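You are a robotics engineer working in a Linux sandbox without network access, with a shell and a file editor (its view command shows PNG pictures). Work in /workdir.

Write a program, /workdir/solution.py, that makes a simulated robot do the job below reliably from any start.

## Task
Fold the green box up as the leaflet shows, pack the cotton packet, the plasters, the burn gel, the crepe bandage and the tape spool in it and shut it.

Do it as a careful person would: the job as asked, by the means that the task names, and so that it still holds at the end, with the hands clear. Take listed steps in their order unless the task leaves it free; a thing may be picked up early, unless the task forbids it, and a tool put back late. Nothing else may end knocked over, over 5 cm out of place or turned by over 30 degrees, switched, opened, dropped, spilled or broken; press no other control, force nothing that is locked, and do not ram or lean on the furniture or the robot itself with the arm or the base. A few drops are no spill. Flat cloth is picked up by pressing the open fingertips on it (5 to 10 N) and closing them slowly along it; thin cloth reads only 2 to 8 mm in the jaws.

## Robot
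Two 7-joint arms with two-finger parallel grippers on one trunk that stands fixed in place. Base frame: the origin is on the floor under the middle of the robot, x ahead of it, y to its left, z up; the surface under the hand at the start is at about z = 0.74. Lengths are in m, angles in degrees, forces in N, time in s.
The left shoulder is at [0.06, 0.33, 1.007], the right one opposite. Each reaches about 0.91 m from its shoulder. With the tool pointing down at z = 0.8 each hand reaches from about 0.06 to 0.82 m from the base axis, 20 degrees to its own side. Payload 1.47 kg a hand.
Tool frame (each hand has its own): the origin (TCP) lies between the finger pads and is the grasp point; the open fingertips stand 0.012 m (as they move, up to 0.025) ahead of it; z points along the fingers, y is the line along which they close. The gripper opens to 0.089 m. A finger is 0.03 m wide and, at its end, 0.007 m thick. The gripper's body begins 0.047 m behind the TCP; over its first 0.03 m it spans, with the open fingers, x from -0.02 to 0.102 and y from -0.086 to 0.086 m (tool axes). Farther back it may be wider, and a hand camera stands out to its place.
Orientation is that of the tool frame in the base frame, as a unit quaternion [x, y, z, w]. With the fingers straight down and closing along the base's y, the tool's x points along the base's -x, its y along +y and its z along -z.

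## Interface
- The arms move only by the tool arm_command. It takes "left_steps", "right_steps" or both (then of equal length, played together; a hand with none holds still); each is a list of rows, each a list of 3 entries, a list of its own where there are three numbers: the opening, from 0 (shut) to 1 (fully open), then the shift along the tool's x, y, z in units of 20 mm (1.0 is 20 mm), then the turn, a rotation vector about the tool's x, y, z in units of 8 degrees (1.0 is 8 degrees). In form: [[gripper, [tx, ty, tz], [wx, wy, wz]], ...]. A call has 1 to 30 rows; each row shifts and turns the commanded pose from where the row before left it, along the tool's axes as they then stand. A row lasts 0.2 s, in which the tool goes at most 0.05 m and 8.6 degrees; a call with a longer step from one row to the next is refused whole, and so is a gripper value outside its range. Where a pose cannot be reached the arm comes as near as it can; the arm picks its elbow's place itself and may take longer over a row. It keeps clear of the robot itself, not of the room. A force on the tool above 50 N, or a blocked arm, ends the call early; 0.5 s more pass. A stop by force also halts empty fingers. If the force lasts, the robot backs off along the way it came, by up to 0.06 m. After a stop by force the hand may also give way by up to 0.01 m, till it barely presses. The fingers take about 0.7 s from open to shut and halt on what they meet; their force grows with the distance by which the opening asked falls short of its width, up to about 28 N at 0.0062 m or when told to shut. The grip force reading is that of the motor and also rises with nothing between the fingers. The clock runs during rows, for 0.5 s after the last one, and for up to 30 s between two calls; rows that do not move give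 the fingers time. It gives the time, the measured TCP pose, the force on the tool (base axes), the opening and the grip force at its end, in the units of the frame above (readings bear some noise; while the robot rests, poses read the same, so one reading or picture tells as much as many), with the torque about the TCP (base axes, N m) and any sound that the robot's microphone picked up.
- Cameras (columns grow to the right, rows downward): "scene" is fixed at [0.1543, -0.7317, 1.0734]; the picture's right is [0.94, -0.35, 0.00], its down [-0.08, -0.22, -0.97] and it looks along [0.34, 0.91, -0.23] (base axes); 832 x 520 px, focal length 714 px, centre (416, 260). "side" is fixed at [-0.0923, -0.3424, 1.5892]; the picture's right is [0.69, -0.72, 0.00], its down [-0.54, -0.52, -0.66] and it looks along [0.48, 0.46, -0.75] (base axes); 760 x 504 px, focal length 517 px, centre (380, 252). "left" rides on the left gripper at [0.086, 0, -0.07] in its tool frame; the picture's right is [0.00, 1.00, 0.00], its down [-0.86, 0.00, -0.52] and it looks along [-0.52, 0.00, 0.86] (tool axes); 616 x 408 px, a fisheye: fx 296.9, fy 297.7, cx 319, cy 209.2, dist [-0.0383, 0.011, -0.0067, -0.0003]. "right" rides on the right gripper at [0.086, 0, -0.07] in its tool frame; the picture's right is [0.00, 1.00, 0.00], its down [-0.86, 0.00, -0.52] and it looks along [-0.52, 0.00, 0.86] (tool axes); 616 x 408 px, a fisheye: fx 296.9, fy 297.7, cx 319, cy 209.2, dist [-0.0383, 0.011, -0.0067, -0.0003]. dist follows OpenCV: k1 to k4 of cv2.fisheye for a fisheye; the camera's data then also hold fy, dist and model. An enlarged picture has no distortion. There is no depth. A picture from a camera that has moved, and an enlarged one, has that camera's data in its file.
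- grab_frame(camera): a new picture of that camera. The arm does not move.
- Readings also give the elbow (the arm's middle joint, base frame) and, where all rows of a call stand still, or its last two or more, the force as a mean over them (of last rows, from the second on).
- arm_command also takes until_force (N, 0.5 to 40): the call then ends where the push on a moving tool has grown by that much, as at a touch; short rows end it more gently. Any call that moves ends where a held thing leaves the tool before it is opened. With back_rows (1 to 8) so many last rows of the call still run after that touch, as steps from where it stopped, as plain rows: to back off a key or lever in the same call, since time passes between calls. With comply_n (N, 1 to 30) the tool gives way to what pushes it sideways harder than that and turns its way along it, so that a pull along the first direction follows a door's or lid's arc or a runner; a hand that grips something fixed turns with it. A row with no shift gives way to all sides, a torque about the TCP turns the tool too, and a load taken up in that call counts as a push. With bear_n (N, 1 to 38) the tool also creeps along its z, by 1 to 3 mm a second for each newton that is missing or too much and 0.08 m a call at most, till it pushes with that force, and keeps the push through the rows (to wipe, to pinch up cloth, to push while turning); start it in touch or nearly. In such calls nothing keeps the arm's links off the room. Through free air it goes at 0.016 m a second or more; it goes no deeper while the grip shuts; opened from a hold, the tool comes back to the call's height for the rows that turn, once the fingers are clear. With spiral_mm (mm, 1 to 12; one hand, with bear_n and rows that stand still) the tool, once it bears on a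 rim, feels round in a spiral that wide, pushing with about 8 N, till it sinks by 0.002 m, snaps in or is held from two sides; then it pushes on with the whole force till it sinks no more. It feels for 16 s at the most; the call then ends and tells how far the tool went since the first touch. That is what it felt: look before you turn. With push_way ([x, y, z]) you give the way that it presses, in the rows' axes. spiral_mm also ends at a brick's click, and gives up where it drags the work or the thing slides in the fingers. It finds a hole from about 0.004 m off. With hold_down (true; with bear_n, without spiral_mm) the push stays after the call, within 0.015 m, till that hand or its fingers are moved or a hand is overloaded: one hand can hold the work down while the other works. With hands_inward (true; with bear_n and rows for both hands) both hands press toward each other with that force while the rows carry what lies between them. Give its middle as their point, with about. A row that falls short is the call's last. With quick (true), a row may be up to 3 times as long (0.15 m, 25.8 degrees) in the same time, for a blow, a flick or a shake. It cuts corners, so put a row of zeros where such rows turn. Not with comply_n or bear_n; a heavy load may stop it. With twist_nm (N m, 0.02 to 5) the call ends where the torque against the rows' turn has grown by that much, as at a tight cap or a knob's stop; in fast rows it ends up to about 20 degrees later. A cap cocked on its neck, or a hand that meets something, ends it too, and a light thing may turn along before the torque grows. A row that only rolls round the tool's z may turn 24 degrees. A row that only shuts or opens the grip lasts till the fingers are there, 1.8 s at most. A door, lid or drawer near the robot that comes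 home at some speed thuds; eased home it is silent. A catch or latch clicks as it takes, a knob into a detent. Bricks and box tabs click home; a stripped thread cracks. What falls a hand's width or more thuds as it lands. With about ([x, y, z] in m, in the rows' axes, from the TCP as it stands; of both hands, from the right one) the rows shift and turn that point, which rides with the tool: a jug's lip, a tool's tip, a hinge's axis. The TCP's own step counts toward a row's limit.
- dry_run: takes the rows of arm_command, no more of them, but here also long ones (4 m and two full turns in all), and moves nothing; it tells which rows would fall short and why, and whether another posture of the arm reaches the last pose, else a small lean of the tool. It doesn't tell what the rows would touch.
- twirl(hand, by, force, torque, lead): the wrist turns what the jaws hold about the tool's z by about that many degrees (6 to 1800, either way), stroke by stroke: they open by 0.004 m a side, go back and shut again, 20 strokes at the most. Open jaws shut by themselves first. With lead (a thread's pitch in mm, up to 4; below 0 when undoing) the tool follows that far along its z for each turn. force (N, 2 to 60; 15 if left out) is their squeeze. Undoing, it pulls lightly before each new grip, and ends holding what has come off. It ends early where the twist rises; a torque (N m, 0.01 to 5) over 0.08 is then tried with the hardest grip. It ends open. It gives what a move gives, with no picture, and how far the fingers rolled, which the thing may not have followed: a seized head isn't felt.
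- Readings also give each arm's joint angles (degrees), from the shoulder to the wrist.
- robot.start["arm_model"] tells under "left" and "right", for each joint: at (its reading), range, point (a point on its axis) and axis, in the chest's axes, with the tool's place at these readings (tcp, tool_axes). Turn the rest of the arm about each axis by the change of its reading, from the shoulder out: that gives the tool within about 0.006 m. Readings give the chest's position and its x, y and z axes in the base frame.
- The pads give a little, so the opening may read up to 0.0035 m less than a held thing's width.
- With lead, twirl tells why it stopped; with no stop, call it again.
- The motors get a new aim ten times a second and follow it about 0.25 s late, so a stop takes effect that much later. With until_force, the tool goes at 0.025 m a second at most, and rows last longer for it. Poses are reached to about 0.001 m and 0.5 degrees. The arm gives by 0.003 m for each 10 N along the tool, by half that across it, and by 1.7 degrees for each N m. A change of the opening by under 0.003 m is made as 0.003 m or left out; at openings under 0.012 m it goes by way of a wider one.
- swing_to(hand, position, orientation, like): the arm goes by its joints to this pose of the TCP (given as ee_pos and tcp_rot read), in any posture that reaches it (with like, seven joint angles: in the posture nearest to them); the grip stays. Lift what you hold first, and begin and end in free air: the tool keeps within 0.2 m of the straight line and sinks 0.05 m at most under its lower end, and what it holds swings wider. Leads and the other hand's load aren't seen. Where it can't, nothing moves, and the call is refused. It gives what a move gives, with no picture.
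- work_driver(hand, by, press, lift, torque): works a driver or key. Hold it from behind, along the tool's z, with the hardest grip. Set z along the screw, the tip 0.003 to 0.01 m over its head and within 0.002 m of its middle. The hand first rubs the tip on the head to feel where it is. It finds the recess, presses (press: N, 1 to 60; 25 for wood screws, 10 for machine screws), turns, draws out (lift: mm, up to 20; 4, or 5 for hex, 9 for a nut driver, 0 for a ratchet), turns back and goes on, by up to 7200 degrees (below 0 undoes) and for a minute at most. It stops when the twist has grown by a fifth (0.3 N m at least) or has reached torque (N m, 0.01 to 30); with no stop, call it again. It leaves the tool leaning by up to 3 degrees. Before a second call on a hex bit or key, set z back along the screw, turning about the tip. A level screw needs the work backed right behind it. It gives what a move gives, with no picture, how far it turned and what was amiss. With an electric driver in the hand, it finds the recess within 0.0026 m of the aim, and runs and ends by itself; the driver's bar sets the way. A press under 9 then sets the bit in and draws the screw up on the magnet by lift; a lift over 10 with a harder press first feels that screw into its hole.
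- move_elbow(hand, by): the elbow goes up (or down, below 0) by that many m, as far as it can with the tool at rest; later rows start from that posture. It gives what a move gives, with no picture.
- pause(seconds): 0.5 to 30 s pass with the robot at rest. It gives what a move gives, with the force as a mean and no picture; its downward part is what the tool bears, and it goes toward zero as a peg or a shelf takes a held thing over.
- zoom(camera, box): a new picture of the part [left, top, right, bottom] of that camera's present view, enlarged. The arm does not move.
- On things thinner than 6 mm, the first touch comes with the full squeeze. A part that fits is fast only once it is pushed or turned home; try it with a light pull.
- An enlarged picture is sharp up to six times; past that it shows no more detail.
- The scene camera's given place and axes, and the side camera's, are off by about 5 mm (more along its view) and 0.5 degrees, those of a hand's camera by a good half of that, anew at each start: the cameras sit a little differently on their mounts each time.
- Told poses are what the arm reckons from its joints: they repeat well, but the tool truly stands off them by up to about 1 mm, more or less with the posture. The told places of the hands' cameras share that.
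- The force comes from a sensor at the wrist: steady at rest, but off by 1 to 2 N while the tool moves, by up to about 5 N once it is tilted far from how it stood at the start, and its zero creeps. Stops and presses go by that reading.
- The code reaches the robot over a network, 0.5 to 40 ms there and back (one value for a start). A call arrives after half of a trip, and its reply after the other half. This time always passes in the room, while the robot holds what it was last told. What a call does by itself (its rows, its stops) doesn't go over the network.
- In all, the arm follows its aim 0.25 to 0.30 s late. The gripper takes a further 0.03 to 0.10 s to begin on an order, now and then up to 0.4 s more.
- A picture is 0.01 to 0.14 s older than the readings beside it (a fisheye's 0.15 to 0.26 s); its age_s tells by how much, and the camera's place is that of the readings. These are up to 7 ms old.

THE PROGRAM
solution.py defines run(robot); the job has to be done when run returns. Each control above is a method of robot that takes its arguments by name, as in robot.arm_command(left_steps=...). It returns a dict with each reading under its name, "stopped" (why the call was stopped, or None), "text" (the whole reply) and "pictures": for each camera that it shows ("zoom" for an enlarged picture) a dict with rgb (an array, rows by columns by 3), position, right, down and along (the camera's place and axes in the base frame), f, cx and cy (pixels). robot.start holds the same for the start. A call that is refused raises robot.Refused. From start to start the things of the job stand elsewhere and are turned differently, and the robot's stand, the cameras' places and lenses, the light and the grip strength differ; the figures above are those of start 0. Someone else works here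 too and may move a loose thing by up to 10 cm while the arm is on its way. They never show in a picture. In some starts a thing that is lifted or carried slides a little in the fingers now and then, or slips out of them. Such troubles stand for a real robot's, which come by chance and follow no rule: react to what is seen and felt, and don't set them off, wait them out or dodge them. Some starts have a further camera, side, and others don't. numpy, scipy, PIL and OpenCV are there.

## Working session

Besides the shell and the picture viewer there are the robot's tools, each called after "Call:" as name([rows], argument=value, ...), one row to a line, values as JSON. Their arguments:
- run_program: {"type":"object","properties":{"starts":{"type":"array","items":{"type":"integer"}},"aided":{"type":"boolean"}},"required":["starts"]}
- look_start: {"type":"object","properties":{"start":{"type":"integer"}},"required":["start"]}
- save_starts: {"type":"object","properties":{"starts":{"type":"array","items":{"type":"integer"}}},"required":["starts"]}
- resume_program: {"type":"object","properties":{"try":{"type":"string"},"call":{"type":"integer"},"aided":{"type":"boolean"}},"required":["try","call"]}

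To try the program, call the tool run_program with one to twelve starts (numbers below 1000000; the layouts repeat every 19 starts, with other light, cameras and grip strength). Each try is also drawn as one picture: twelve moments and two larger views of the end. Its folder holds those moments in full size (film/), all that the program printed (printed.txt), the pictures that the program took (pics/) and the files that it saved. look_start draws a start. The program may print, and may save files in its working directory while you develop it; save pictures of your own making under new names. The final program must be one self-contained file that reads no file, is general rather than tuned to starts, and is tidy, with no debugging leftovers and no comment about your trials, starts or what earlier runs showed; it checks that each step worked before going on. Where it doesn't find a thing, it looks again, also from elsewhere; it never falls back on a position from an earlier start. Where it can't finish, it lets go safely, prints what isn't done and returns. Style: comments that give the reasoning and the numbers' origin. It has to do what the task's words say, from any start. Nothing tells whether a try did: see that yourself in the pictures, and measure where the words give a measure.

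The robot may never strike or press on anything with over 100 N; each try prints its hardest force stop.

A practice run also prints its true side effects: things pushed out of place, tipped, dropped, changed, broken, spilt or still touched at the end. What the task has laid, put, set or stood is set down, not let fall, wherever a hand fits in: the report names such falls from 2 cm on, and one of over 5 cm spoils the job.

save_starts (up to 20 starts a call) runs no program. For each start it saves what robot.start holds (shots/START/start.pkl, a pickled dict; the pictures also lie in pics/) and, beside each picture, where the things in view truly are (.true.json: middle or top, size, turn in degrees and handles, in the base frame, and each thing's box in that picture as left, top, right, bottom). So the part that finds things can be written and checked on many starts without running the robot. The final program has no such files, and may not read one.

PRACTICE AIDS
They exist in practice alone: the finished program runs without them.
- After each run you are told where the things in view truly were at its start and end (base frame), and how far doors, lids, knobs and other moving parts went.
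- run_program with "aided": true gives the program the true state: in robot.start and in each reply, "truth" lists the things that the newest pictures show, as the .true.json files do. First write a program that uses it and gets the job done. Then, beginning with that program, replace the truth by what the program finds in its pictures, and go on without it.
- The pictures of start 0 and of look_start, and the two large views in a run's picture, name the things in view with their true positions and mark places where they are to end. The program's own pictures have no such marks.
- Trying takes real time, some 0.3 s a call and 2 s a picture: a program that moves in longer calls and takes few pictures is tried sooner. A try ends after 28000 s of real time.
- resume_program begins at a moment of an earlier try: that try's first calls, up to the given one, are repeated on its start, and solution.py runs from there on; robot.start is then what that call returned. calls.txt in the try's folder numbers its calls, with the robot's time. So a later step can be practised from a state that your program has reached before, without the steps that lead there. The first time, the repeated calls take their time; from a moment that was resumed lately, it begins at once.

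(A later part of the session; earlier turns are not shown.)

```bash
cd /workdir && ls && wc -l src/*.py && cat src/p1*.py
```

```text
__pycache__
b.py
dev
dl.sh
ed.py
jn.py
last.sh
mk.sh
mont.py
mv.sh
off.py
pics
res.py
runs
shots
sm.py
solution.py
src
st.sh
start0
t
tools.py
x
  183 src/p1_geometry.py
  188 src/p2_vision.py
   92 src/p3_goods.py
  138 src/p4_arms.py
  170 src/p5_work.py
  365 src/p6_fold.py
  310 src/p7_pack.py
 1446 total
"""Fold a card mailer box, pack five first-aid goods into it and shut it.

A model of the box, with an angle for each crease, is fitted to the hand cameras' pictures before and after each
step. That tells where to reach and whether the step worked; a step that did not is done again. One hand pins the
card while the other folds, in the leaflet's order. The right hand then packs the goods and the left shuts the lid.

Lengths are in mm, angles in degrees, forces in N.

Box frame: the origin is on the table under the middle of the box's floor, u points to the lid, v to the left,
z up. A hand pose is [x, y, z, yaw, tilt about x, tilt about y, opening] in the base frame. Its point is the
middle between the fingertips, because the tips do the folding and move against the TCP as the jaws open.
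"""
import re
from contextlib import suppress
from typing import NamedTuple

import cv2
import numpy as np
from scipy.spatial.transform import Rotation

# A hand is named by the sign of its side, so that one routine serves both sides and -hand is the other hand.
LEFT, RIGHT = 1, -1
HANDS = (LEFT, RIGHT)
SIDE = {LEFT: "left", RIGHT: "right"}
OPEN = 89.0  # the jaws' full opening
TABLE = 740.0  # the table's height as told


class Mishap(Exception):
    """A step went wrong in a way that another try may mend."""


class GiveUp(Exception):
    """The job cannot be finished."""


def sind(angle):
    return np.sin(np.radians(angle))


def cosd(angle):
    return np.cos(np.radians(angle))


def heading(angle):
    return np.array([cosd(angle), sind(angle)])


def rotation(vector):
    return Rotation.from_rotvec(vector, degrees=True).as_matrix()


def about_z(angle):
    return rotation([0, 0, angle])


# ---------------------------------------------------------------------------------------------------------------
# The hand's shape


def tool_axes(yaw, tilt_x=0, tilt_y=0):
    """The tool's axes as columns. At yaw 0 the fingers point down and the camera is on the robot's side."""
    return rotation([tilt_x, tilt_y, 0]) @ about_z(yaw) @ np.diag([-1.0, 1.0, -1.0])


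def tip_lead(opening):
    """How far the tips stand ahead of the TCP: they ride on 55 mm links, 12 mm ahead when open, 25 at most."""
    return np.sqrt(55 ** 2 - (opening / 2 - 9) ** 2) - 29.75


def hand_blocks(opening):
    """Boxes (low corner, high corner) that enclose the hand, in tool axes from the middle of the tips."""
    pad, body, links = opening / 2, -tip_lead(opening) - 47, 60 + 26 * opening / OPEN
    return np.array([
        [[-15, pad, -39], [15, pad + 13, 0]],  # the fingers
        [[-15, -pad - 13, -39], [15, -pad, 0]],
        [[-15, pad, -60], [15, pad + 35, -30]],  # their knuckles
        [[-15, -pad - 35, -60], [15, -pad, -30]],
        [[-17, -links, -105], [17, links, -55]],  # the links
        [[-38, -52, body - 110], [38, 52, body]],  # the body
        [[30, -22, body - 60], [102, 22, body - 5]],  # the camera
        [[-60, -25, body - 85], [0, 25, body - 30]],  # its clamp
        [[-42, -42, body - 230], [42, 42, body - 110]],  # the wrist
    ])


CAMERA_BLOCK = 6
BLOCK_SKIN = np.array([p for p in np.ndindex(7, 7, 7) if 0 in p or 6 in p]) / 6


def hand_gap(first, second):
    """The least distance between two hands at these poses."""
    gap = np.inf
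    for one, other in ((first, second), (second, first)):
        blocks = hand_blocks(one[6])
        skin = (blocks[:, :1] + BLOCK_SKIN * (blocks[:, 1:] - blocks[:, :1])).reshape(-1, 3)
        skin = (skin @ tool_axes(*one[3:6]).T + one[:3] - other[:3]) @ tool_axes(*other[3:6])
        blocks = hand_blocks(other[6])
        outside = np.maximum(blocks[:, :1] - skin, skin - blocks[:, 1:])
        gap = min(gap, (np.linalg.norm(np.maximum(outside, 0), axis=2) + np.minimum(outside.max(2), 0)).min())
    return gap


# ---------------------------------------------------------------------------------------------------------------
# The box's shape. The creases and cut edges of the flat blank were measured in rectified pictures of it.

CARD = 3.0  # the card's thickness
HALF_DEPTH, HALF_WIDTH = 77.0, 96.3  # the floor, from its middle to its creases
WALL = 52.4  # front and back wall, crease to crease
WALL_TOP, INNER_WALL = 7.3, 51.2
SIDE_WALL, EAR_HINGE = 53.7, 73.3
LID, WING_HINGE, WING, FLAP = 143.6, 91.7, 45.8, 46.2
LID_HINGE = HALF_DEPTH + WALL
FLAP_HINGE = LID_HINGE + LID


def blank():
    """name: (parent, a point of the crease, the direction away from the parent, outline), parents first."""
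    def band(u0, half0, u1, half1):
        return [(u0, half0), (u1, half1), (u1, -half1), (u0, -half0)]

    top = -HALF_DEPTH - WALL
    inner = top - WALL_TOP
    edge = inner - INNER_WALL
    tabbed = np.array([(inner, 93), (edge, 91.3), (edge, 69), (edge - CARD, 66), (edge - CARD, 38), (edge, 35)])
    panels = {
        "floor": (None, None, None, band(-HALF_DEPTH, HALF_WIDTH, HALF_DEPTH, HALF_WIDTH)),
        "front wall": ("floor", (-HALF_DEPTH, 0), (-1, 0), band(-HALF_DEPTH, 96.5, top, 96.5)),
        "wall top": ("front wall", (top, 0), (-1, 0), band(top, 94, inner, 94)),
        "inner wall": ("wall top", (inner, 0), (-1, 0), np.vstack([tabbed, tabbed[::-1] * (1, -1)])),
        "back wall": ("floor", (HALF_DEPTH, 0), (1, 0), band(HALF_DEPTH, 96.5, LID_HINGE, 96.5)),
        "lid": ("back wall", (LID_HINGE, 0), (1, 0), band(LID_HINGE, WING_HINGE, FLAP_HINGE, WING_HINGE)),
        "flap": ("lid", (FLAP_HINGE, 0), (1, 0), band(FLAP_HINGE, 87, FLAP_HINGE + FLAP, 76)),
    }
    rim = HALF_WIDTH + SIDE_WALL
    side = np.array([(-EAR_HINGE, HALF_WIDTH), (-EAR_HINGE, rim), (EAR_HINGE, rim), (EAR_HINGE, HALF_WIDTH)])
    ear = np.array([(EAR_HINGE, 100), (133.5, 100), (133.5, 137.5), (113, 148), (EAR_HINGE, 148)])
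    wing = np.array([(136, WING_HINGE), (139.5, 103), (147, 112.5), (166, 127), (188, WING_HINGE + WING),
                     (250, WING_HINGE + WING), (267, WING_HINGE)])
    for s, name in SIDE.items():
        panels[f"{name} side"] = ("floor", (0, s * HALF_WIDTH), (0, s), side * (1, s))
        panels[f"{name} front ear"] = (f"{name} side", (-EAR_HINGE, 0), (-1, 0), ear * (-1, s))
        panels[f"{name} back ear"] = (f"{name} side", (EAR_HINGE, 0), (1, 0), ear * (1, s))
        panels[f"{name} wing"] = ("lid", (0, s * WING_HINGE), (0, s), wing * (1, s))
    return panels


def densify(outline, step=5.0):
    """Points all along a closed outline, since a fisheye bends its straight edges."""
    corners = np.asarray(outline, float)
    return np.vstack([np.linspace(a, b, int(np.linalg.norm(b - a) / step) + 1, endpoint=False)
                      for a, b in zip(corners, np.roll(corners, -1, axis=0))])


PANELS = blank()
OUTLINES = {name: densify(panel[3]) for name, panel in PANELS.items()}


def panel_frames(state):
    """name: (axes, origin) that take a point of the flat blank to the base frame.

    The state holds x, y, yaw and table, each crease's angle, and "tipped": 1 while the back wall lies on the
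    table and carries the tray in the air, else 0.
    """
    def folded(frame, crease, outward, angle):
        axes, origin = frame
        turn, point = rotation(np.array([outward[1], -outward[0], 0.0]) * angle), np.array([*crease, 0.0])
        return axes @ turn, origin + axes @ (point - turn @ point)

    lying = about_z(state["yaw"]), np.array([state["x"], state["y"], state["table"] + CARD / 2])
    frames = {"floor": folded(lying, (HALF_DEPTH, 0), (-1, 0), state["tipped"] * state["back wall"])}
    for name, (parent, crease, outward, _) in PANELS.items():
        if parent:
            frames[name] = folded(frames[parent], crease, outward, state[name])
    return frames


def faces(state, eye):
    """name: the outline of that face of each panel which is turned to the eye. Cut edges are not green."""
    return {name: OUTLINES[name] @ axes[:, :2].T + origin + axes[:, 2] * np.sign((eye - origin) @ axes[:, 2]) * CARD / 2
            for name, (axes, origin) in panel_frames(state).items()}
```

```bash
cd /workdir && ls src && cat src/p4*.py; cat runs/115_start1004/printed.txt
```

```text
p1_geometry.py
p2_vision.py
p3_goods.py
p4_arms.py
p5_work.py
p6_fold.py
p7_pack.py
# ---------------------------------------------------------------------------------------------------------------
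# Moving the arms

ROW_TIME, ROWS_PER_CALL = 0.2, 30
LOST_LOAD, TOUCH = "left the tool", "as was asked"  # how the robot words these two reasons for a stop


def blend(start, end, count):
    """count poses that lead evenly from start (left out) to end."""
    return list(np.linspace(start, end, count + 1)[1:])


class Arms:
    """Turns ways, given as lists of absolute hand poses, into the robot's relative rows."""

    def __init__(self, robot):
        self.robot, self.reading = robot, robot.start
        self.aim = {hand: np.array([0, 0, 0, 0, 0, 0, min(self.width(hand), OPEN)]) for hand in HANDS}
        self.zero = {hand: np.zeros(3) for hand in HANDS}
        self.settle(HANDS)

    def width(self, hand):
        return self.reading[f"{SIDE[hand]}_grip_width"] * 1000

    def force(self, hand):
        return np.array(self.reading[f"{SIDE[hand]}_force"]) - self.zero[hand]

    def torque(self, hand):
        return np.array(self.reading[f"{SIDE[hand]}_wrist_torque"])

    def measured(self, hand):
        """The hand's pose by its readings, with the opening as asked and the yaw counted on from the aim's."""
        axes, aim = Rotation.from_quat(self.reading[f"{SIDE[hand]}_tcp_rot"]).as_matrix(), self.aim[hand]
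        hinge = np.cross([0, 0, -1], axes[:, 2])
        tilt = hinge / (np.linalg.norm(hinge) + 1e-12) * np.degrees(np.arctan2(np.linalg.norm(hinge), -axes[2, 2]))
        closing = rotation(-tilt) @ axes[:, 1]
        yaw = aim[3] + (np.degrees(np.arctan2(-closing[0], closing[1])) - aim[3] + 180) % 360 - 180
        tips = np.array(self.reading[f"{SIDE[hand]}_ee_pos"]) * 1000 + axes[:, 2] * tip_lead(aim[6])
        return np.array([*tips, yaw, *tilt[:2], aim[6]])

    def settle(self, hands):
        """For hands at rest in free air: drop what error the relative rows have gathered, and zero the force."""
        for hand in hands:
            self.aim[hand] = self.measured(hand)
            self.zero[hand] += self.force(hand)

    def pause(self, seconds):
        self.reading = self.robot.pause(seconds=seconds)

    def view(self, hand, grey=None):
        picture = self.robot.grab_frame(camera=SIDE[hand])["pictures"][SIDE[hand]]
        return View(hand, picture, {each: self.measured(each) for each in HANDS}, grey)

    @staticmethod
    def tcp(pose):
        axes = tool_axes(*pose[3:6])
        return pose[:3] - axes[:, 2] * tip_lead(pose[6]), axes

    def rows(self, hand, poses):
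        rows, (place, axes) = [], self.tcp(self.aim[hand])
        for pose in poses:
            new_place, new_axes = self.tcp(pose)
            turn = Rotation.from_matrix(axes.T @ new_axes).as_rotvec(degrees=True)
            rows.append([float(np.clip(pose[6] / OPEN, 0, 1)), ((new_place - place) @ axes / 20).tolist(), (turn / 8).tolist()])
            place, axes = new_place, new_axes
        return rows

    def move(self, ways, speed=200, turn=40, carrying=False, **options):
        """Lead the hands along their ways in step. Returns False if a touch or a lost load ended the move."""
        ways = {hand: np.vstack([self.aim[hand], way]) for hand, way in ways.items()}
        steps = {hand: [] for hand in ways}
        for leg in range(1, max(map(len, ways.values()))):
            ends = {hand: way[np.minimum([leg - 1, leg], len(way) - 1)] for hand, way in ways.items()}
            seconds = max(max(np.linalg.norm((b - a)[:3]) / speed, 1.05 * np.linalg.norm((b - a)[3:6]) / turn)
                          for a, b in ends.values())
            for hand, (a, b) in ends.items():
                steps[hand] += blend(a, b, int(seconds / ROW_TIME) + 1)
        while any(steps.values()):
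            call = {hand: poses[:ROWS_PER_CALL] for hand, poses in steps.items()}
            idle = {hand: self.aim[hand] for hand in HANDS if hand not in call}
            self.reading = self.robot.arm_command(**{f"{SIDE[hand]}_steps": self.rows(hand, poses)
                                                     for hand, poses in call.items()}, **options)
            self.aim.update({hand: poses[-1] for hand, poses in call.items()})
            stop, done = self.reading["stopped"], ROWS_PER_CALL
            short = [key for key in self.reading if "out of reach" in key]
            if stop or short:
                self.aim = {hand: self.measured(hand) for hand in HANDS}
            if short:
                raise Mishap(f"{short[0]}: {self.reading[short[0]]}")
            if stop and LOST_LOAD in stop and not carrying:
                # Card that springs off a finger counts as a lost load. The stop also eases the other hand,
                # so that takes up its hold again before the move goes on.
                done = int(re.search(r"row (\d+)", stop).group(1)) - 1
                if idle:
                    self.move(idle)
            elif stop and (LOST_LOAD in stop or TOUCH in stop):
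                return False
            elif stop:
                raise Mishap(stop)
            steps = {hand: poses[done:] for hand, poses in steps.items()}
        return True

    def travel(self, goals, height):
        """Rise to height and go to above the goals, swerving outward as far as it takes to keep the hands apart."""
        def high(pose, hand, swerve=0):
            if hand not in goals:
                return self.aim[hand]
            return np.array([pose[0], pose[1] + swerve * (0.5 if hand == LEFT else -1), max(pose[2], height), *pose[3:]])

        def way(hand, swerve):
            start, goal = self.aim[hand], goals.get(hand)
            middle = [high(start, hand, swerve), high(goal, hand, swerve)] if swerve else []
            return [high(start, hand), *middle, high(goal, hand)]

        for swerve in range(0, 201, 40):
            left, right = ([pose for a, b in zip(poses, poses[1:]) for pose in np.linspace(a, b, 12)]
                           for poses in (way(LEFT, swerve), way(RIGHT, swerve)))
            gaps = [hand_gap(*pair) for pair in zip(left, right)]
            if min(gaps) > min(20, gaps[0] - 2, gaps[-1] - 2):
                self.move({hand: way(hand, swerve) for hand in goals})
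                return
        raise Mishap("the hands cannot pass each other")

    def swing(self, hand, pose):
        """Go to a pose with the elbow straight up and the wrist unflipped, where all joints have most room.

        If the robot finds no way there, the hand stays, and the rows that follow take it on from its present posture.
        """
        place, axes = self.tcp(pose)
        bearing = np.degrees(np.arctan2(330 - hand * place[1], place[0] - 60))  # inward, from the shoulder
        with suppress(self.robot.Refused):
            self.reading = self.robot.swing_to(
                hand=SIDE[hand], position=(place / 1000).tolist(), orientation=Rotation.from_matrix(axes).as_quat().tolist(),
                like=[float(bearing), 5, 0, 115, 0, 60, float(hand * pose[3] + bearing - 180)])
            self.aim[hand] = np.array([*pose[:6], self.aim[hand][6]])
        self.settle([hand])


Not right yet: squaring the sides.
Not right yet: squaring the sides.
Not right yet: squaring the sides.
Not right yet: squaring the sides.
Not right yet: squaring the sides.
Not right yet: squaring the sides.
Not right yet: squaring the sides.
Not right yet: squaring the sides.
Stopped: squaring the sides failed. Not done: squaring the sides; lifting the front strip; creasing the front wall; locking the inner wall; bringing the back into reach; folding in the left back ear; folding in the right back ear; folding the back wall; raising the left wing; raising the right wing; creasing the flap; setting the tray down; packing the cotton packet; packing the plasters; making room for the burn gel; packing the burn gel; packing the crepe bandage; packing the tape spool; checking the packed goods; shutting the lid.
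```

```bash
cd /workdir && cat src/p5*.py src/p6*.py
```

```text
# ---------------------------------------------------------------------------------------------------------------
# Working in the box's frame

# Yaws as seen from a hand's own side; the wrists have most room between these two.
AHEAD = 180  # the camera points ahead and the jaws close along v
OUTWARD = 265  # the camera points away from the other hand and the jaws close along u


def pose(u, v, z, yaw, lean=(0, 0), opening=0.0, at=(0, 0, 0)):
    """A pose in the box frame. The hand's top leans toward (u, v) by lean; at is the tool point put there."""
    tilt = (-lean[1], lean[0])
    return np.array([*(np.array([u, v, z]) - tool_axes(yaw, *tilt) @ at), yaw, *tilt, opening])


def shifted(start, u=0.0, v=0.0, z=0.0, opening=None):
    return np.array([*(start[:3] + (u, v, z)), *start[3:6], start[6] if opening is None else opening])


def watching(hand):
    """Where an idle hand is out of the way and sees the box."""
    return pose(80, hand * 200, 170, hand * AHEAD, opening=30)


class Bench:
    """Knows where the box is and how it is folded, and moves the hands relative to it."""

    def __init__(self, robot):
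        self.arms = Arms(robot)
        self.state = {"x": 400.0, "y": 0.0, "yaw": 0.0, "table": TABLE, "tipped": 0,
                      **dict.fromkeys(PANELS, 0.0), **dict.fromkeys(MOUNTS, 0.0)}
        self.creases = {}  # name: (the angle at which a folded crease should rest, by how much it may differ)
        self.views = []
        self.place = None  # (x, y, yaw) where the box should be for the present step
        self.loaded = False  # whether the right hand carries a good

    def to_base(self, local):
        turn, origin = about_z(self.state["yaw"]), [self.state[key] for key in ("x", "y", "table")]
        return np.array([*(turn @ local[:3] + origin), local[3] + self.state["yaw"], *(turn[:2, :2] @ local[4:6]), local[6]])

    def to_box(self, base):
        turn, origin = about_z(self.state["yaw"]), [self.state[key] for key in ("x", "y", "table")]
        return np.array([*((base[:3] - origin) @ turn), base[3] - self.state["yaw"], *(base[4:6] @ turn[:2, :2]), base[6]])

    def aim(self, hand):
        return self.to_box(self.arms.aim[hand])

    def here(self, hand):
        return self.to_box(self.arms.measured(hand))

    def force(self, hand):
        return self.arms.force(hand) @ about_z(self.state["yaw"])

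    def move_both(self, ways, **options):
        return self.arms.move({hand: [self.to_base(p) for p in np.atleast_2d(way)] for hand, way in ways.items()}, **options)

    def move(self, hand, way, **options):
        return self.move_both({hand: way}, **options)

    def safe_height(self):
        """35 mm over the box's highest point, and over a standing wall in any case."""
        top = max(face[:, 2].max() for face in faces(self.state, np.zeros(3)).values()) - self.state["table"]
        return max(top, WALL + CARD) + 35

    def travel(self, goals):
        self.arms.travel({hand: self.to_base(goal) for hand, goal in goals.items()}, self.state["table"] + self.safe_height())

    def is_in_place(self, slack=1.0):
        """Whether the box is where it should be. The arms' reach leaves about 20 mm and 6 degrees of play."""
        x, y, yaw = self.place
        return np.hypot(self.state["x"] - x, self.state["y"] - y) < 20 * slack and abs(self.state["yaw"] - yaw) < 6 * slack

    def approach(self, goals, anywhere=False):
        """Go to poses next to the card, with a last look from just above them: the box may have been moved."""
        for _ in range(4):
            self.travel(goals)
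            self.look()
            self.arms.settle(goals)
            if not (anywhere or self.is_in_place()):
                raise Mishap("the box has been moved")
            if all(np.linalg.norm((self.aim(hand) - goal)[:2]) < 10 for hand, goal in goals.items()):
                self.move_both({hand: [shifted(goal, z=self.aim(hand)[2] - goal[2]), goal] for hand, goal in goals.items()}, speed=120)
                return
        raise Mishap("the box keeps moving")

    def hold(self, hand, contact, force):
        """Press on the card at contact, then shed the side load that would shift the box on letting go."""
        corner = 12 * abs(tool_axes(*contact[3:6])[2, 0])  # a leaning finger touches with its corner first
        self.move(hand, shifted(contact, z=corner - 0.3 * force), speed=40)  # the arm gives 0.3 mm/N
        for _ in range(3):
            error = self.force(hand) - (0, 0, force)
            if np.abs(error).max() < 2.5:
                break
            self.move(hand, shifted(self.aim(hand), *np.clip(0.55 * error, -6, 6)))  # arm, pads and card: 0.55 mm/N
        if self.force(hand)[2] < force / 2:
            raise Mishap(f"the {SIDE[hand]} hand has no hold on the box")

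    def let_go(self, hand):
        """Unload a pressing hand slowly and where it is, so that it does not flick the card, and lift it."""
        rest = np.array([*self.here(hand)[:3], *self.aim(hand)[3:]])
        self.move(hand, [*blend(self.aim(hand), rest, 4), *(shifted(rest, z=z) for z in (1, 3, 8, 25))])

    def expect(self, angles, spread=3.0):
        self.creases.update({name: (angle, spread) for name, angle in angles.items()})
        self.state.update(angles)

    def take_views(self):
        self.arms.pause(0.5)  # a fisheye picture is up to 0.26 s old
        self.views = [self.arms.view(hand) for hand in HANDS]

    def fit_views(self, guess, angles):
        """Fit from this guess and these rest angles; the result is kept if most of the outline agrees with it."""
        creases = {name: (angles.get(name, angle), spread) for name, (angle, spread) in self.creases.items()}
        state, agreement = fit(self.views, {**guess, **{name: angle for name, (angle, _) in creases.items()}},
                               {"x": 5, "y": 5, "yaw": 2, **{name: spread for name, (_, spread) in creases.items()}})
        if agreement > 0.7:
            self.state, self.creases = state, creases
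        return agreement > 0.7

    def look(self, doubts=()):
        """Measure the box anew. The doubts are other ways in which the creases last worked on may have ended."""
        for lookout in (None, *OVERVIEWS):
            if lookout:
                self.arms.travel({LEFT: lookout[LEFT]} if self.loaded else lookout, self.state["table"] + self.safe_height())
            self.take_views()
            for search in (False, True):
                guess = self.state
                for _ in range(2):
                    if doubts:
                        guess = search_angles(self.views, {**guess, **{name: self.state[name] for name in doubts[0]}}, doubts)
                    if search:
                        guess = search_place(self.views, guess, np.arange(-45, 46, 3.0))
                    elif doubts:
                        guess = fit(self.views, guess, {"x": 5, "y": 5, "yaw": 2}, (16, 10, 6))[0]
                if self.fit_views(guess, {name: guess[name] for doubt in doubts[:1] for name in doubt}):
                    return
        raise GiveUp("the box is not to be seen as it should be")

    def find_blank(self):
        """Find the flat blank, and use it as a gauge for how the hand cameras sit on their mounts.

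        A mounting error turns with the hand and the blank does not, so views at opposite yaws tell them apart.
        """
        for hand in HANDS:
            self.arms.swing(hand, OVERVIEWS[0][hand])
        for overview in OVERVIEWS * 2:
            self.arms.travel(overview, TABLE)
            self.take_views()
            views, free = self.views, {"x": 10, "y": 10, "yaw": 3, **MOUNTS}
            state, agreement = fit(views, search_place(views, self.state, np.arange(-180, 180, 4.0) - self.state["yaw"]), free)
            if agreement < 0.7:
                continue
            self.state = state
            for yaw, v in ((OUTWARD - 170, 30), (OUTWARD, 70)):
                self.travel({LEFT: pose(190, v, 110, yaw, opening=OPEN), RIGHT: pose(-20, -v - 30, 110, 20 - yaw, opening=OPEN)})
                self.take_views()
                views = views + self.views
            self.state, agreement = fit(views, state, free)
            if agreement > 0.85:
                return
        raise GiveUp("the flat green box was not found")


def overview(x, y_left, y_right, z, yaw):
    return {hand: np.array([x, y, TABLE + z, hand * yaw, 0, 0, OPEN]) for hand, y in ((LEFT, y_left), (RIGHT, y_right))}


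# Poses in the base frame from which the two cameras cover the table within the arms' common reach.
OVERVIEWS = [overview(440, 270, -10, 220, AHEAD), overview(440, 270, 30, 190, 255), overview(380, 300, -60, 300, 130)]


# ---------------------------------------------------------------------------------------------------------------
# Folding. A crease keeps about two thirds of what it is bent beyond 11 degrees, so a wall that is to stand
# upright by itself is bent to about 160 degrees and held there for a while. The pads grip the card too well to
# slide on it, so every fingertip follows the arc of the spot that it touches.

# Places (x, y, yaw) to which the box is brought so that both arms reach the panels that come next.
PLACE = ("x", "y", "yaw")
FOR_SIDES, FOR_FRONT, FOR_BACK, FOR_PACKING = (400, 205, -14), (435, 175, -7), (265, 195, -2), (390, 155, 0)
EDGE_PUSH = 10  # the push on a cut edge at which a pad's friction overcomes a fresh crease
PIN = 27  # the force with which the other hand pins the card, so that it does not slide under that push


class Crease:
    """Poses for the pad of an open hand's outer finger, in the upright plane across a crease."""

    def __init__(self, point, bearing, yaw):
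        self.point, self.out, self.yaw = np.array(point), heading(bearing), yaw
        self.outer = np.sign(tool_axes(yaw)[:2, 1] @ self.out)

    def pad(self, out, z, lean=3, opening=OPEN):
        return pose(*(self.point + self.out * out), z, self.yaw, lean * self.out, opening, (0, self.outer * opening / 2, 0))


def front_point(wall, top, distance):
    """(u, z) of the point that far beyond the front wall's upper crease, with its two creases at these angles."""
    return np.array([-HALF_DEPTH, CARD / 2]) + (WALL * heading(wall) + distance * heading(wall + top)) * (-1, 1)


def tipped_point(u, z, angle):
    """(u, z) of a point of the tray when the tray is tipped up about the back wall's crease."""
    return np.array([HALF_DEPTH, CARD / 2]) + about_z(-angle)[:2, :2] @ (u - HALF_DEPTH, z - CARD / 2)


def far_pad(u, z, lean, opening, v=0):
    """The left hand with its jaws along u, leaning toward the robot, and the tip of its far pad at (u, z)."""
    return pose(u, v, z, 270, (-lean, 0), opening, (0, opening / 2, 0))


class Folder(Bench):
    def insist(self, what, step, *arguments, tries=8):
        """Repeat a step, which returns whether its result is right, till it is."""
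        for _ in range(tries):
            try:
                if step != self.bring and not self.is_in_place():
                    self.bring(self.place)
                if step(*arguments):
                    return
                print(f"Not right yet: {what}.")
            except Mishap as mishap:
                print(f"Trouble with {what}: {mishap}")
                self.withdraw()
        raise GiveUp(f"{what} failed")

    def withdraw(self):
        """Release whatever the jaws pinch, lift both hands straight up, and set the arms' postures anew."""
        loose = {hand: shifted(self.here(hand), opening=min(self.arms.width(hand) + 12, OPEN)) for hand in HANDS}
        height = max(self.safe_height() + 50, 220)  # a swing may sink by 50 mm
        for hand, start in loose.items():
            with suppress(Mishap):
                self.move(hand, start)
        for hand in sorted(HANDS, key=lambda each: -loose[each][2]):  # the hand that holds the card down goes last
            with suppress(Mishap):
                self.move(hand, shifted(loose[hand], z=max(height - loose[hand][2], 0)), speed=100)
        for hand in sorted(HANDS, key=lambda each: -each * loose[each][1]):
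            self.arms.swing(hand, overview(440, 290, -30, height, AHEAD)[hand])

    def check(self, doubts=()):
        """Lift both hands off the card and look at what it does by itself."""
        self.travel({hand: self.aim(hand) for hand in HANDS})
        self.look(doubts)

    def bring(self, place, lower=False):
        """Move the box to a place, by its right side once that stands."""
        self.place = place
        return self.slide_box(lower) if self.state["right side"] > 80 else self.drag_blank()

    def take_along(self, hands):
        """Move the hands that have hold of the box so that the box comes to its place."""
        held, ways = {hand: self.aim(hand) for hand in hands}, {hand: [] for hand in hands}
        for between in blend([self.state[key] for key in PLACE], self.place, 4):
            self.state.update(zip(PLACE, between))
            for hand in hands:
                ways[hand].append(self.to_base(held[hand]))
        self.arms.move(ways, speed=80, turn=15, carrying=True)

    def drag_blank(self):
        """The fingertips grip the card better than the table does, and two hands far apart can turn it as well."""
        contacts = {LEFT: pose(160, 50, CARD, OUTWARD),
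                    RIGHT: pose(-20, -120 if self.state["right side"] < 5 else -20, CARD, -AHEAD)}
        self.approach({hand: shifted(contact, z=12) for hand, contact in contacts.items()}, anywhere=True)
        for hand, contact in contacts.items():
            self.hold(hand, contact, 8)
        self.take_along(HANDS)
        for hand in HANDS:
            self.let_go(hand)
        self.check()
        return self.is_in_place(0.6)

    def slide_box(self, lower=False):
        """Slide the box to its place by its standing right side; with lower, turn a tipped tray back onto its floor."""
        def grip(angle, opening=0):
            """To keep its camera off the lid, the hand leans 15 degrees less than a tipped tray, or turns round."""
            if self.state["lid"] > 15:
                return pose(-25, -HALF_WIDTH, 32, 0, opening=opening)
            u, z = tipped_point(0, 32, angle)
            return pose(u, -HALF_WIDTH, z, -AHEAD, (angle - 15 * self.state["tipped"], 0), opening)

        tip = self.state["back wall"] * self.state["tipped"]
        self.approach({LEFT: watching(LEFT), RIGHT: grip(tip, 32)}, anywhere=True)
        self.move(RIGHT, grip(tip))
        self.take_along([RIGHT])
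        if lower and tip:
            self.move(RIGHT, [grip(a) for a in np.linspace(tip, 0, 5)[1:]], speed=60, turn=20, carrying=True)
            self.state["tipped"] = 0
            self.expect({"back wall": 39})
            self.expect({"lid": 0}, 1)
        self.move(RIGHT, shifted(self.aim(RIGHT), opening=32))
        self.check()
        return self.is_in_place(0.5)

    def lift_edge(self, hand, crease, length, angle, push):
< truncated 26 characters >nel by friction: a pad presses its cut edge toward the crease and rises with it.

        No fingertip gets under card that lies flat. Returns the radius at which the pad is aimed in the end.
        """
        for _ in range(4):
            radius, reached = length - 6, 0
            self.move(hand, [crease.pad(length + 8, 12), crease.pad(length + 8, -1.5), crease.pad(radius, -1.5),
                             crease.pad(radius, 3)], speed=40)
            for step in (np.degrees(3 / length), *np.linspace(0, angle, 5)[1:]):
                pressed = self.force(hand) @ (*(crease.out * cosd(reached)), sind(reached))
                if pressed < 2 and reached > 5:
                    break
                radius, reached = max(length - 24, radius - np.clip(0.6 * (push - pressed), -2, 5)), step
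                sag = np.clip(self.aim(hand)[2] - self.here(hand)[2], 0, 5)
                self.move(hand, crease.pad(radius * cosd(step), radius * sind(step) + sag), speed=40)
            if self.force(hand)[:2] @ crease.out > 2 and reached == angle:
                return radius
            self.move(hand, [crease.pad(*(length + 8) * heading(reached)), crease.pad(length + 8, 0.6 * length * sind(reached)),
                             crease.pad(length + 8, 8)], speed=100)
        raise Mishap("the card's edge slips off the pad")

    def loosen(self, hand, crease, length, angle):
        """Lift a panel and let it down again: its edge then stays about a fingertip's height off the table."""
        radius = self.lift_edge(hand, crease, length, angle, EDGE_PUSH)
        way = [crease.pad(*r * heading(share * angle)) for share, r in ((0.75, radius + 6), (0.5, length - 2), (0.3, length + 3))]
        self.move(hand, [*way, crease.pad(length + 7, 8)], speed=40)

    def bend_up(self, name, hand, crease, length, contact, lift, bend, seconds):
        """Lift a panel off the table by the angle lift, then fold it to the angle bend and hold it there.

        The other hand pins the card at contact, leaning outward so that the two grippers' bodies stay apart.
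        """
        self.approach({hand: crease.pad(length + 8, 15), -hand: shifted(contact, z=17)})
        self.hold(-hand, contact, PIN)
        if self.state[name] < 15:
            self.loosen(hand, crease, length, lift)
        # From 120 degrees on, a side's ears wedge on the flat card and must be given time to yield.
        angles = [a for a in (*range(10, 120, 15), *range(120, 180, 3)) if a < bend] + [bend]
        # While the panel is still flat its edge would lock on the pad, so the tip only works inward as it rises.
        arc = [crease.pad(*(np.interp(a, [10, 45], [0.91, 0.78]) * length * heading(a) + (0, CARD / 2)),
                          np.interp(a, [0, 30], [25, 30]), np.interp(a, [50, 110], [OPEN, 30])) for a in angles]
        self.expect({name: 0.65 * (bend - 15)}, 5)
        self.move(hand, [crease.pad(length + 5, 5, 25), *arc], speed=60)
        self.arms.pause(seconds)
        self.move(hand, [crease.pad(-20, length - 8, 30, 30), crease.pad(20, length + 11, 20, 30)], speed=80)
        self.let_go(-hand)

    def raise_side(self, hand):
        name, ears = f"{SIDE[hand]} side", [f"{SIDE[hand]} {end} ear" for end in ("front", "back")]
        contact = pose(0, -55 if hand == LEFT else 35, CARD, -hand * OUTWARD, (0, -hand * 21))
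        crease = Crease((0, hand * HALF_WIDTH), hand * 90, hand * AHEAD)
        self.bend_up(name, hand, crease, SIDE_WALL, contact, lift=42, bend=163, seconds=10)
        self.expect(dict.fromkeys(ears, -35), 5)  # bending a side so far splays its ears outward
        self.check([{name: a, **dict.fromkeys(ears, e)} for a in range(0, 121, 10) for e in (0, -35)])
        return 80 < self.state[name] < 110

    def swing_ear(self, hand, end, contact, force):
        """Sweep an ear inward with the shut fingers, 46 mm from its upright crease; end is -1 in front, 1 behind."""
        def beside(angle):
            along, behind = heading(angle) * (end, -hand), heading(angle)[::-1] * (end, hand)
            tips = np.array([end * EAR_HINGE, hand * (HALF_WIDTH + 1.2)]) + 46 * along + 16.5 * behind
            return pose(*tips, 10, hand * AHEAD, 8 * behind)  # 16.5 mm is the radius of the shut fingers

        name = f"{SIDE[hand]} {'back' if end > 0 else 'front'} ear"
        self.approach({hand: beside(-60), -hand: shifted(contact, z=17)})
        self.hold(-hand, contact, force)
        self.move(hand, [beside(a) for a in np.linspace(-45, 168, 15)], speed=80)
        self.arms.pause(1)
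        self.move(hand, [beside(a) for a in np.linspace(150, 80, 4)], speed=100)
        self.let_go(-hand)
        self.expect({name: 89}, 4)
        if end < 0:
            self.expect({f"{SIDE[hand]} side": 86}, 4)
        self.check([{name: a} for a in range(-45, 76, 15)])
        return self.state[name] > 70

    def fold_front_ear(self, hand):
        return self.swing_ear(hand, -1, pose(30, -hand * 33, CARD, -hand * OUTWARD, (5, -hand * 20)), 20)

    def fold_back_ear(self, hand):
        if hand == LEFT:
            return self.swing_ear(hand, 1, pose(160, -70, CARD, -AHEAD, (0, -15)), PIN)
        return self.swing_ear(hand, 1, pose(215, 45, CARD, OUTWARD, (0, 21)), PIN)

    def square_sides(self):
        """Folding the ears has pushed the sides outward, which lifts the ears into the inner wall's way."""
        def beside(v):
            return {hand: pose(0, hand * (v + 15), 30, 90 + 180 * hand, (0, 4 * hand), OPEN) for hand in HANDS}

        self.approach(beside(HALF_WIDTH + 19))
        self.move_both(beside(HALF_WIDTH), speed=30)
        self.move_both(beside(HALF_WIDTH + 14))
        self.expect({"left side": 91, "right side": 91}, 4)
        self.check()
        return all(87 < self.state[f"{SIDE[hand]} side"] < 100 for hand in HANDS)

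    FLOOR_HOLD = pose(55, -25, CARD, -90, (22, -10))  # the right hand, leaning away from the front wall
    FRONT, STRIP = Crease((-HALF_DEPTH, 0), 180, 270), WALL_TOP + INNER_WALL
    FRONT_DOUBTS = [{"front wall": a, "wall top": b} for a in range(0, 91, 10) for b in range(0, 111, 12)]

    def front_edge(self):
        return front_point(self.state["front wall"], self.state["wall top"], self.STRIP)

    def lift_front(self):
        """Curl the front strip up by its edge, so far that the edge stays a finger's length over the table."""
        length = WALL + self.STRIP

        def at_edge(wall, top, back=0):
            u, z = front_point(wall, top, self.STRIP - 2.5)
            return self.FRONT.pad(-HALF_DEPTH - u - 4 + back, z - 2)  # 4 mm deep keeps the pad pressing

        self.approach({LEFT: self.FRONT.pad(length + 7, 15), RIGHT: shifted(self.FLOOR_HOLD, z=17)})
        self.hold(RIGHT, self.FLOOR_HOLD, PIN)
        self.loosen(LEFT, self.FRONT, length, 32)
        self.lift_edge(LEFT, self.FRONT, length, 26, 0.8 * EDGE_PUSH)  # loosened, the creases take less
        self.expect({"front wall": 17, "wall top": 22}, 6)
        self.move(LEFT, [at_edge(*w) for w in ((16, 42), (22, 55), (36, 52))], speed=40)
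        self.arms.pause(2)
        self.move(LEFT, [at_edge(22, 40, 4), at_edge(17, 25, 18)], speed=80)
        self.let_go(RIGHT)
        self.check(self.FRONT_DOUBTS)
        return self.front_edge()[1] > 35

    def crease_front(self):
        """Push the strip near its edge: the front wall rises till it meets the ears, then the rest folds over."""
        def pushing(wall, top, back=0):
            lean, opening = np.interp(wall + top, [90, 150], [3, 15]), np.interp(wall + top, [90, 150], [OPEN, 30])
            if wall + top < 90:  # the strip still overhangs, so its edge bears on the pad
                u, z = front_point(wall, top, self.STRIP) - (0, 12)
            else:
                u, z = front_point(wall, top, self.STRIP - 12)
            return self.FRONT.pad(-HALF_DEPTH - u + back, z, lean, opening)

        wall, top = self.state["front wall"], self.state["wall top"]
        self.approach({LEFT: pushing(wall, top, 14), RIGHT: shifted(self.FLOOR_HOLD, z=17)})
        self.hold(RIGHT, self.FLOOR_HOLD, PIN)
        wall, top = self.state["front wall"], self.state["wall top"]
        loaded = top + 10  # the upper creases give by that much before the wall rises
        self.expect({"front wall": 50, "wall top": 40}, 6)
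        self.move(LEFT, [pushing(wall, top, 1), *(pushing(a, loaded) for a in np.linspace(wall + 5, 91, 8)),
                         *(pushing(91, b) for b in np.linspace(loaded, 80, 6)[1:])], speed=50, turn=20)
        self.arms.pause(4)
        self.move(LEFT, [pushing(80, 68), pushing(65, 55), pushing(50, 40, 4), pushing(50, 40, 16)], speed=80)
        self.let_go(RIGHT)
        self.check(self.FRONT_DOUBTS)
        return self.state["front wall"] > 38 and self.state["wall top"] > 28

    def roll_front(self):
        """Roll the inner wall over the ears, pinch it flat against the front wall and press its tabs home."""
        def rolling(wall, bend, radius=42):
            """The far fingertip on the inner wall, with the two upper creases bent by that much together."""
            lean = np.interp(wall + bend, [90, 146, 166, 201, 221, 243], [10, 25, 25, 14, 4, -6])
            top = np.interp(bend, [0, 77, 102, 146], [0, 67, 72, 98])  # the first crease's share
            u, z = front_point(wall, top, WALL_TOP) + about_z(-wall - bend)[:2, :2] @ (-radius, -CARD / 2)
            if wall + bend + lean < 180:  # the back of the tip touches, 7 mm nearer to the edge than its pad
                return pose(u - 7 * cosd(wall + bend), 0, z + 7 * sind(wall + bend), 270, (-lean, 0), 64, (0, 32 + 7, 0))
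            span, rise = (u + CARD / 2, z) - front_point(wall, 0, 0)  # the near finger stays just outside the front wall
            return far_pad(u, z, lean, max(span / cosd(lean), span * cosd(lean) + rise * sind(lean)) + 3)

        def at_rest():
            return self.state["front wall"], self.state["wall top"] + self.state["inner wall"]

        self.approach({LEFT: shifted(rolling(*at_rest(), 39), u=-14, z=4), RIGHT: shifted(self.FLOOR_HOLD, z=17)})
        self.hold(RIGHT, self.FLOOR_HOLD, PIN)
        wall, bend = at_rest()
        raised = min(bend + 16, max(bend, 105))  # bent farther before the wall stands, its edge would meet the floor
        self.move(LEFT, [*(rolling(*w) for w in np.linspace((wall, bend, 39), (91, raised, 42), 7)),
                         *(rolling(91, b) for b in np.arange(158, raised + 4, -9.4)[::-1])], speed=40, turn=20)

        # Pinched low down, the tabs are driven over the floor to their slots; pinched higher, they jam on it.
        z = min(self.here(LEFT)[2], 18)
        for u, lean in ((-68, 6), (-71, 3), (-73, 0)):
            self.move(LEFT, pose(u, 0, z, 270, (lean, 0)), speed=25, turn=15)
        flat = self.arms.width(LEFT) < 13  # three layers of card; a jammed wall reads 16 or more

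        # The inner finger keeps the wall pressed flat while the jaws open, and drags it down into the slots.
        u, _, z = self.here(LEFT)[:3] + (0.1 * self.force(LEFT)[0], 0, 0)
        for du, dz, opening in ((-6, -4, 0), (-7.5, -6, 14), (-7.5, -9, 14), (0, -7, 26)):
            self.move(LEFT, pose(u + du, 0, z + dz, 270, opening=opening), speed=15)
        self.move(LEFT, pose(u, 0, 66, 270, opening=26))
        if flat:
            self.move(LEFT, [pose(u, 0, 66, 270), pose(u, 0, 62, 270)])
            self.move(LEFT, pose(u + 2, 0, WALL - 8, 270), speed=30)  # 11 mm under the wall's top makes about 27 N
        self.let_go(LEFT)
        self.let_go(RIGHT)
        self.expect({"front wall": 90, "wall top": 92, "inner wall": 87})
        self.expect({"left side": 91, "right side": 91}, 1)
        self.check([{"front wall": 51, "wall top": a, "inner wall": b} for a, b in ((40, 0), (45, 15), (55, 35), (55, 60))])
        return flat and self.state["front wall"] > 82

    def tip_tray(self):
        """Fold the back crease by tipping the tray up, so that lid and wings still lie flat for their turn."""
        def against(angle, depth):
            u, z = tipped_point(-HALF_DEPTH - CARD / 2 + depth, 33, angle)
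            return pose(u, -45, z, -AHEAD, (-4, -min(15, angle / 4)), OPEN, (15, 0, 0))

        contact = pose(215, 45, CARD, OUTWARD, (0, 21))
        self.approach({LEFT: shifted(contact, z=17), RIGHT: against(0, -10)})
        self.hold(LEFT, contact, PIN)
        self.move(RIGHT, against(0, 4), speed=60)
        self.move(RIGHT, [against(a, np.interp(a, [50, 89], [4, 2])) for a in np.linspace(0, 89, 10)], speed=60)
        self.arms.pause(8)
        self.move(RIGHT, [against(*w) for w in ((80, 2), (70, 1), (60, 0), (52, -2), (52, -25))], speed=60)
        self.let_go(LEFT)
        self.state["tipped"] = 1
        self.expect({"back wall": 42})
        self.check([{"back wall": a} for a in range(0, 61, 6)])
        return self.state["back wall"] > 30

    def raise_wing(self, hand):
        name = f"{SIDE[hand]} wing"
        contact = pose(215, -65 if hand == LEFT else 45, CARD, -hand * OUTWARD, (0, -hand * 21))
        crease = Crease((215, hand * WING_HINGE), hand * 90, hand * AHEAD)  # abreast of the wing's straight edge
        self.bend_up(name, hand, crease, WING, contact, lift=48, bend=154, seconds=10)
        self.check([{name: a} for a in range(0, 121, 10)])
        return 87 < self.state[name] < 105  # a wing that leans outward would land on the side wall

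    def raise_flap(self):
        """Only to about 55 degrees: its spring against the inner wall is all that will keep the lid shut."""
        contact = pose(195, -38, CARD, -OUTWARD, (-5, -20))
        self.bend_up("flap", LEFT, Crease((FLAP_HINGE, 38), 0, 270), FLAP, contact, lift=48, bend=105, seconds=1)
        self.check([{"flap": a} for a in range(0, 91, 10)])
        return self.state["flap"] > 42

    def plan(self):
        """The leaflet's steps up to where the lid goes down, each as (what, method, arguments)."""
        return [
            ("bringing the blank into reach", self.bring, FOR_SIDES),
            *((f"raising the {SIDE[hand]} side", self.raise_side, hand) for hand in HANDS),
            ("bringing the front into reach", self.bring, FOR_FRONT),
            *((f"folding in the {SIDE[hand]} front ear", self.fold_front_ear, hand) for hand in (RIGHT, LEFT)),
            ("squaring the sides", self.square_sides),
            ("lifting the front strip", self.lift_front),
            ("creasing the front wall", self.crease_front),
            ("locking the inner wall", self.roll_front),
            ("bringing the back into reach", self.bring, FOR_BACK),
            *((f"folding in the {SIDE[hand]} back ear", self.fold_back_ear, hand) for hand in HANDS),
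            ("folding the back wall", self.tip_tray),
            *((f"raising the {SIDE[hand]} wing", self.raise_wing, hand) for hand in HANDS),
            ("creasing the flap", self.raise_flap),
            ("setting the tray down", self.bring, FOR_PACKING, True),
        ]
```

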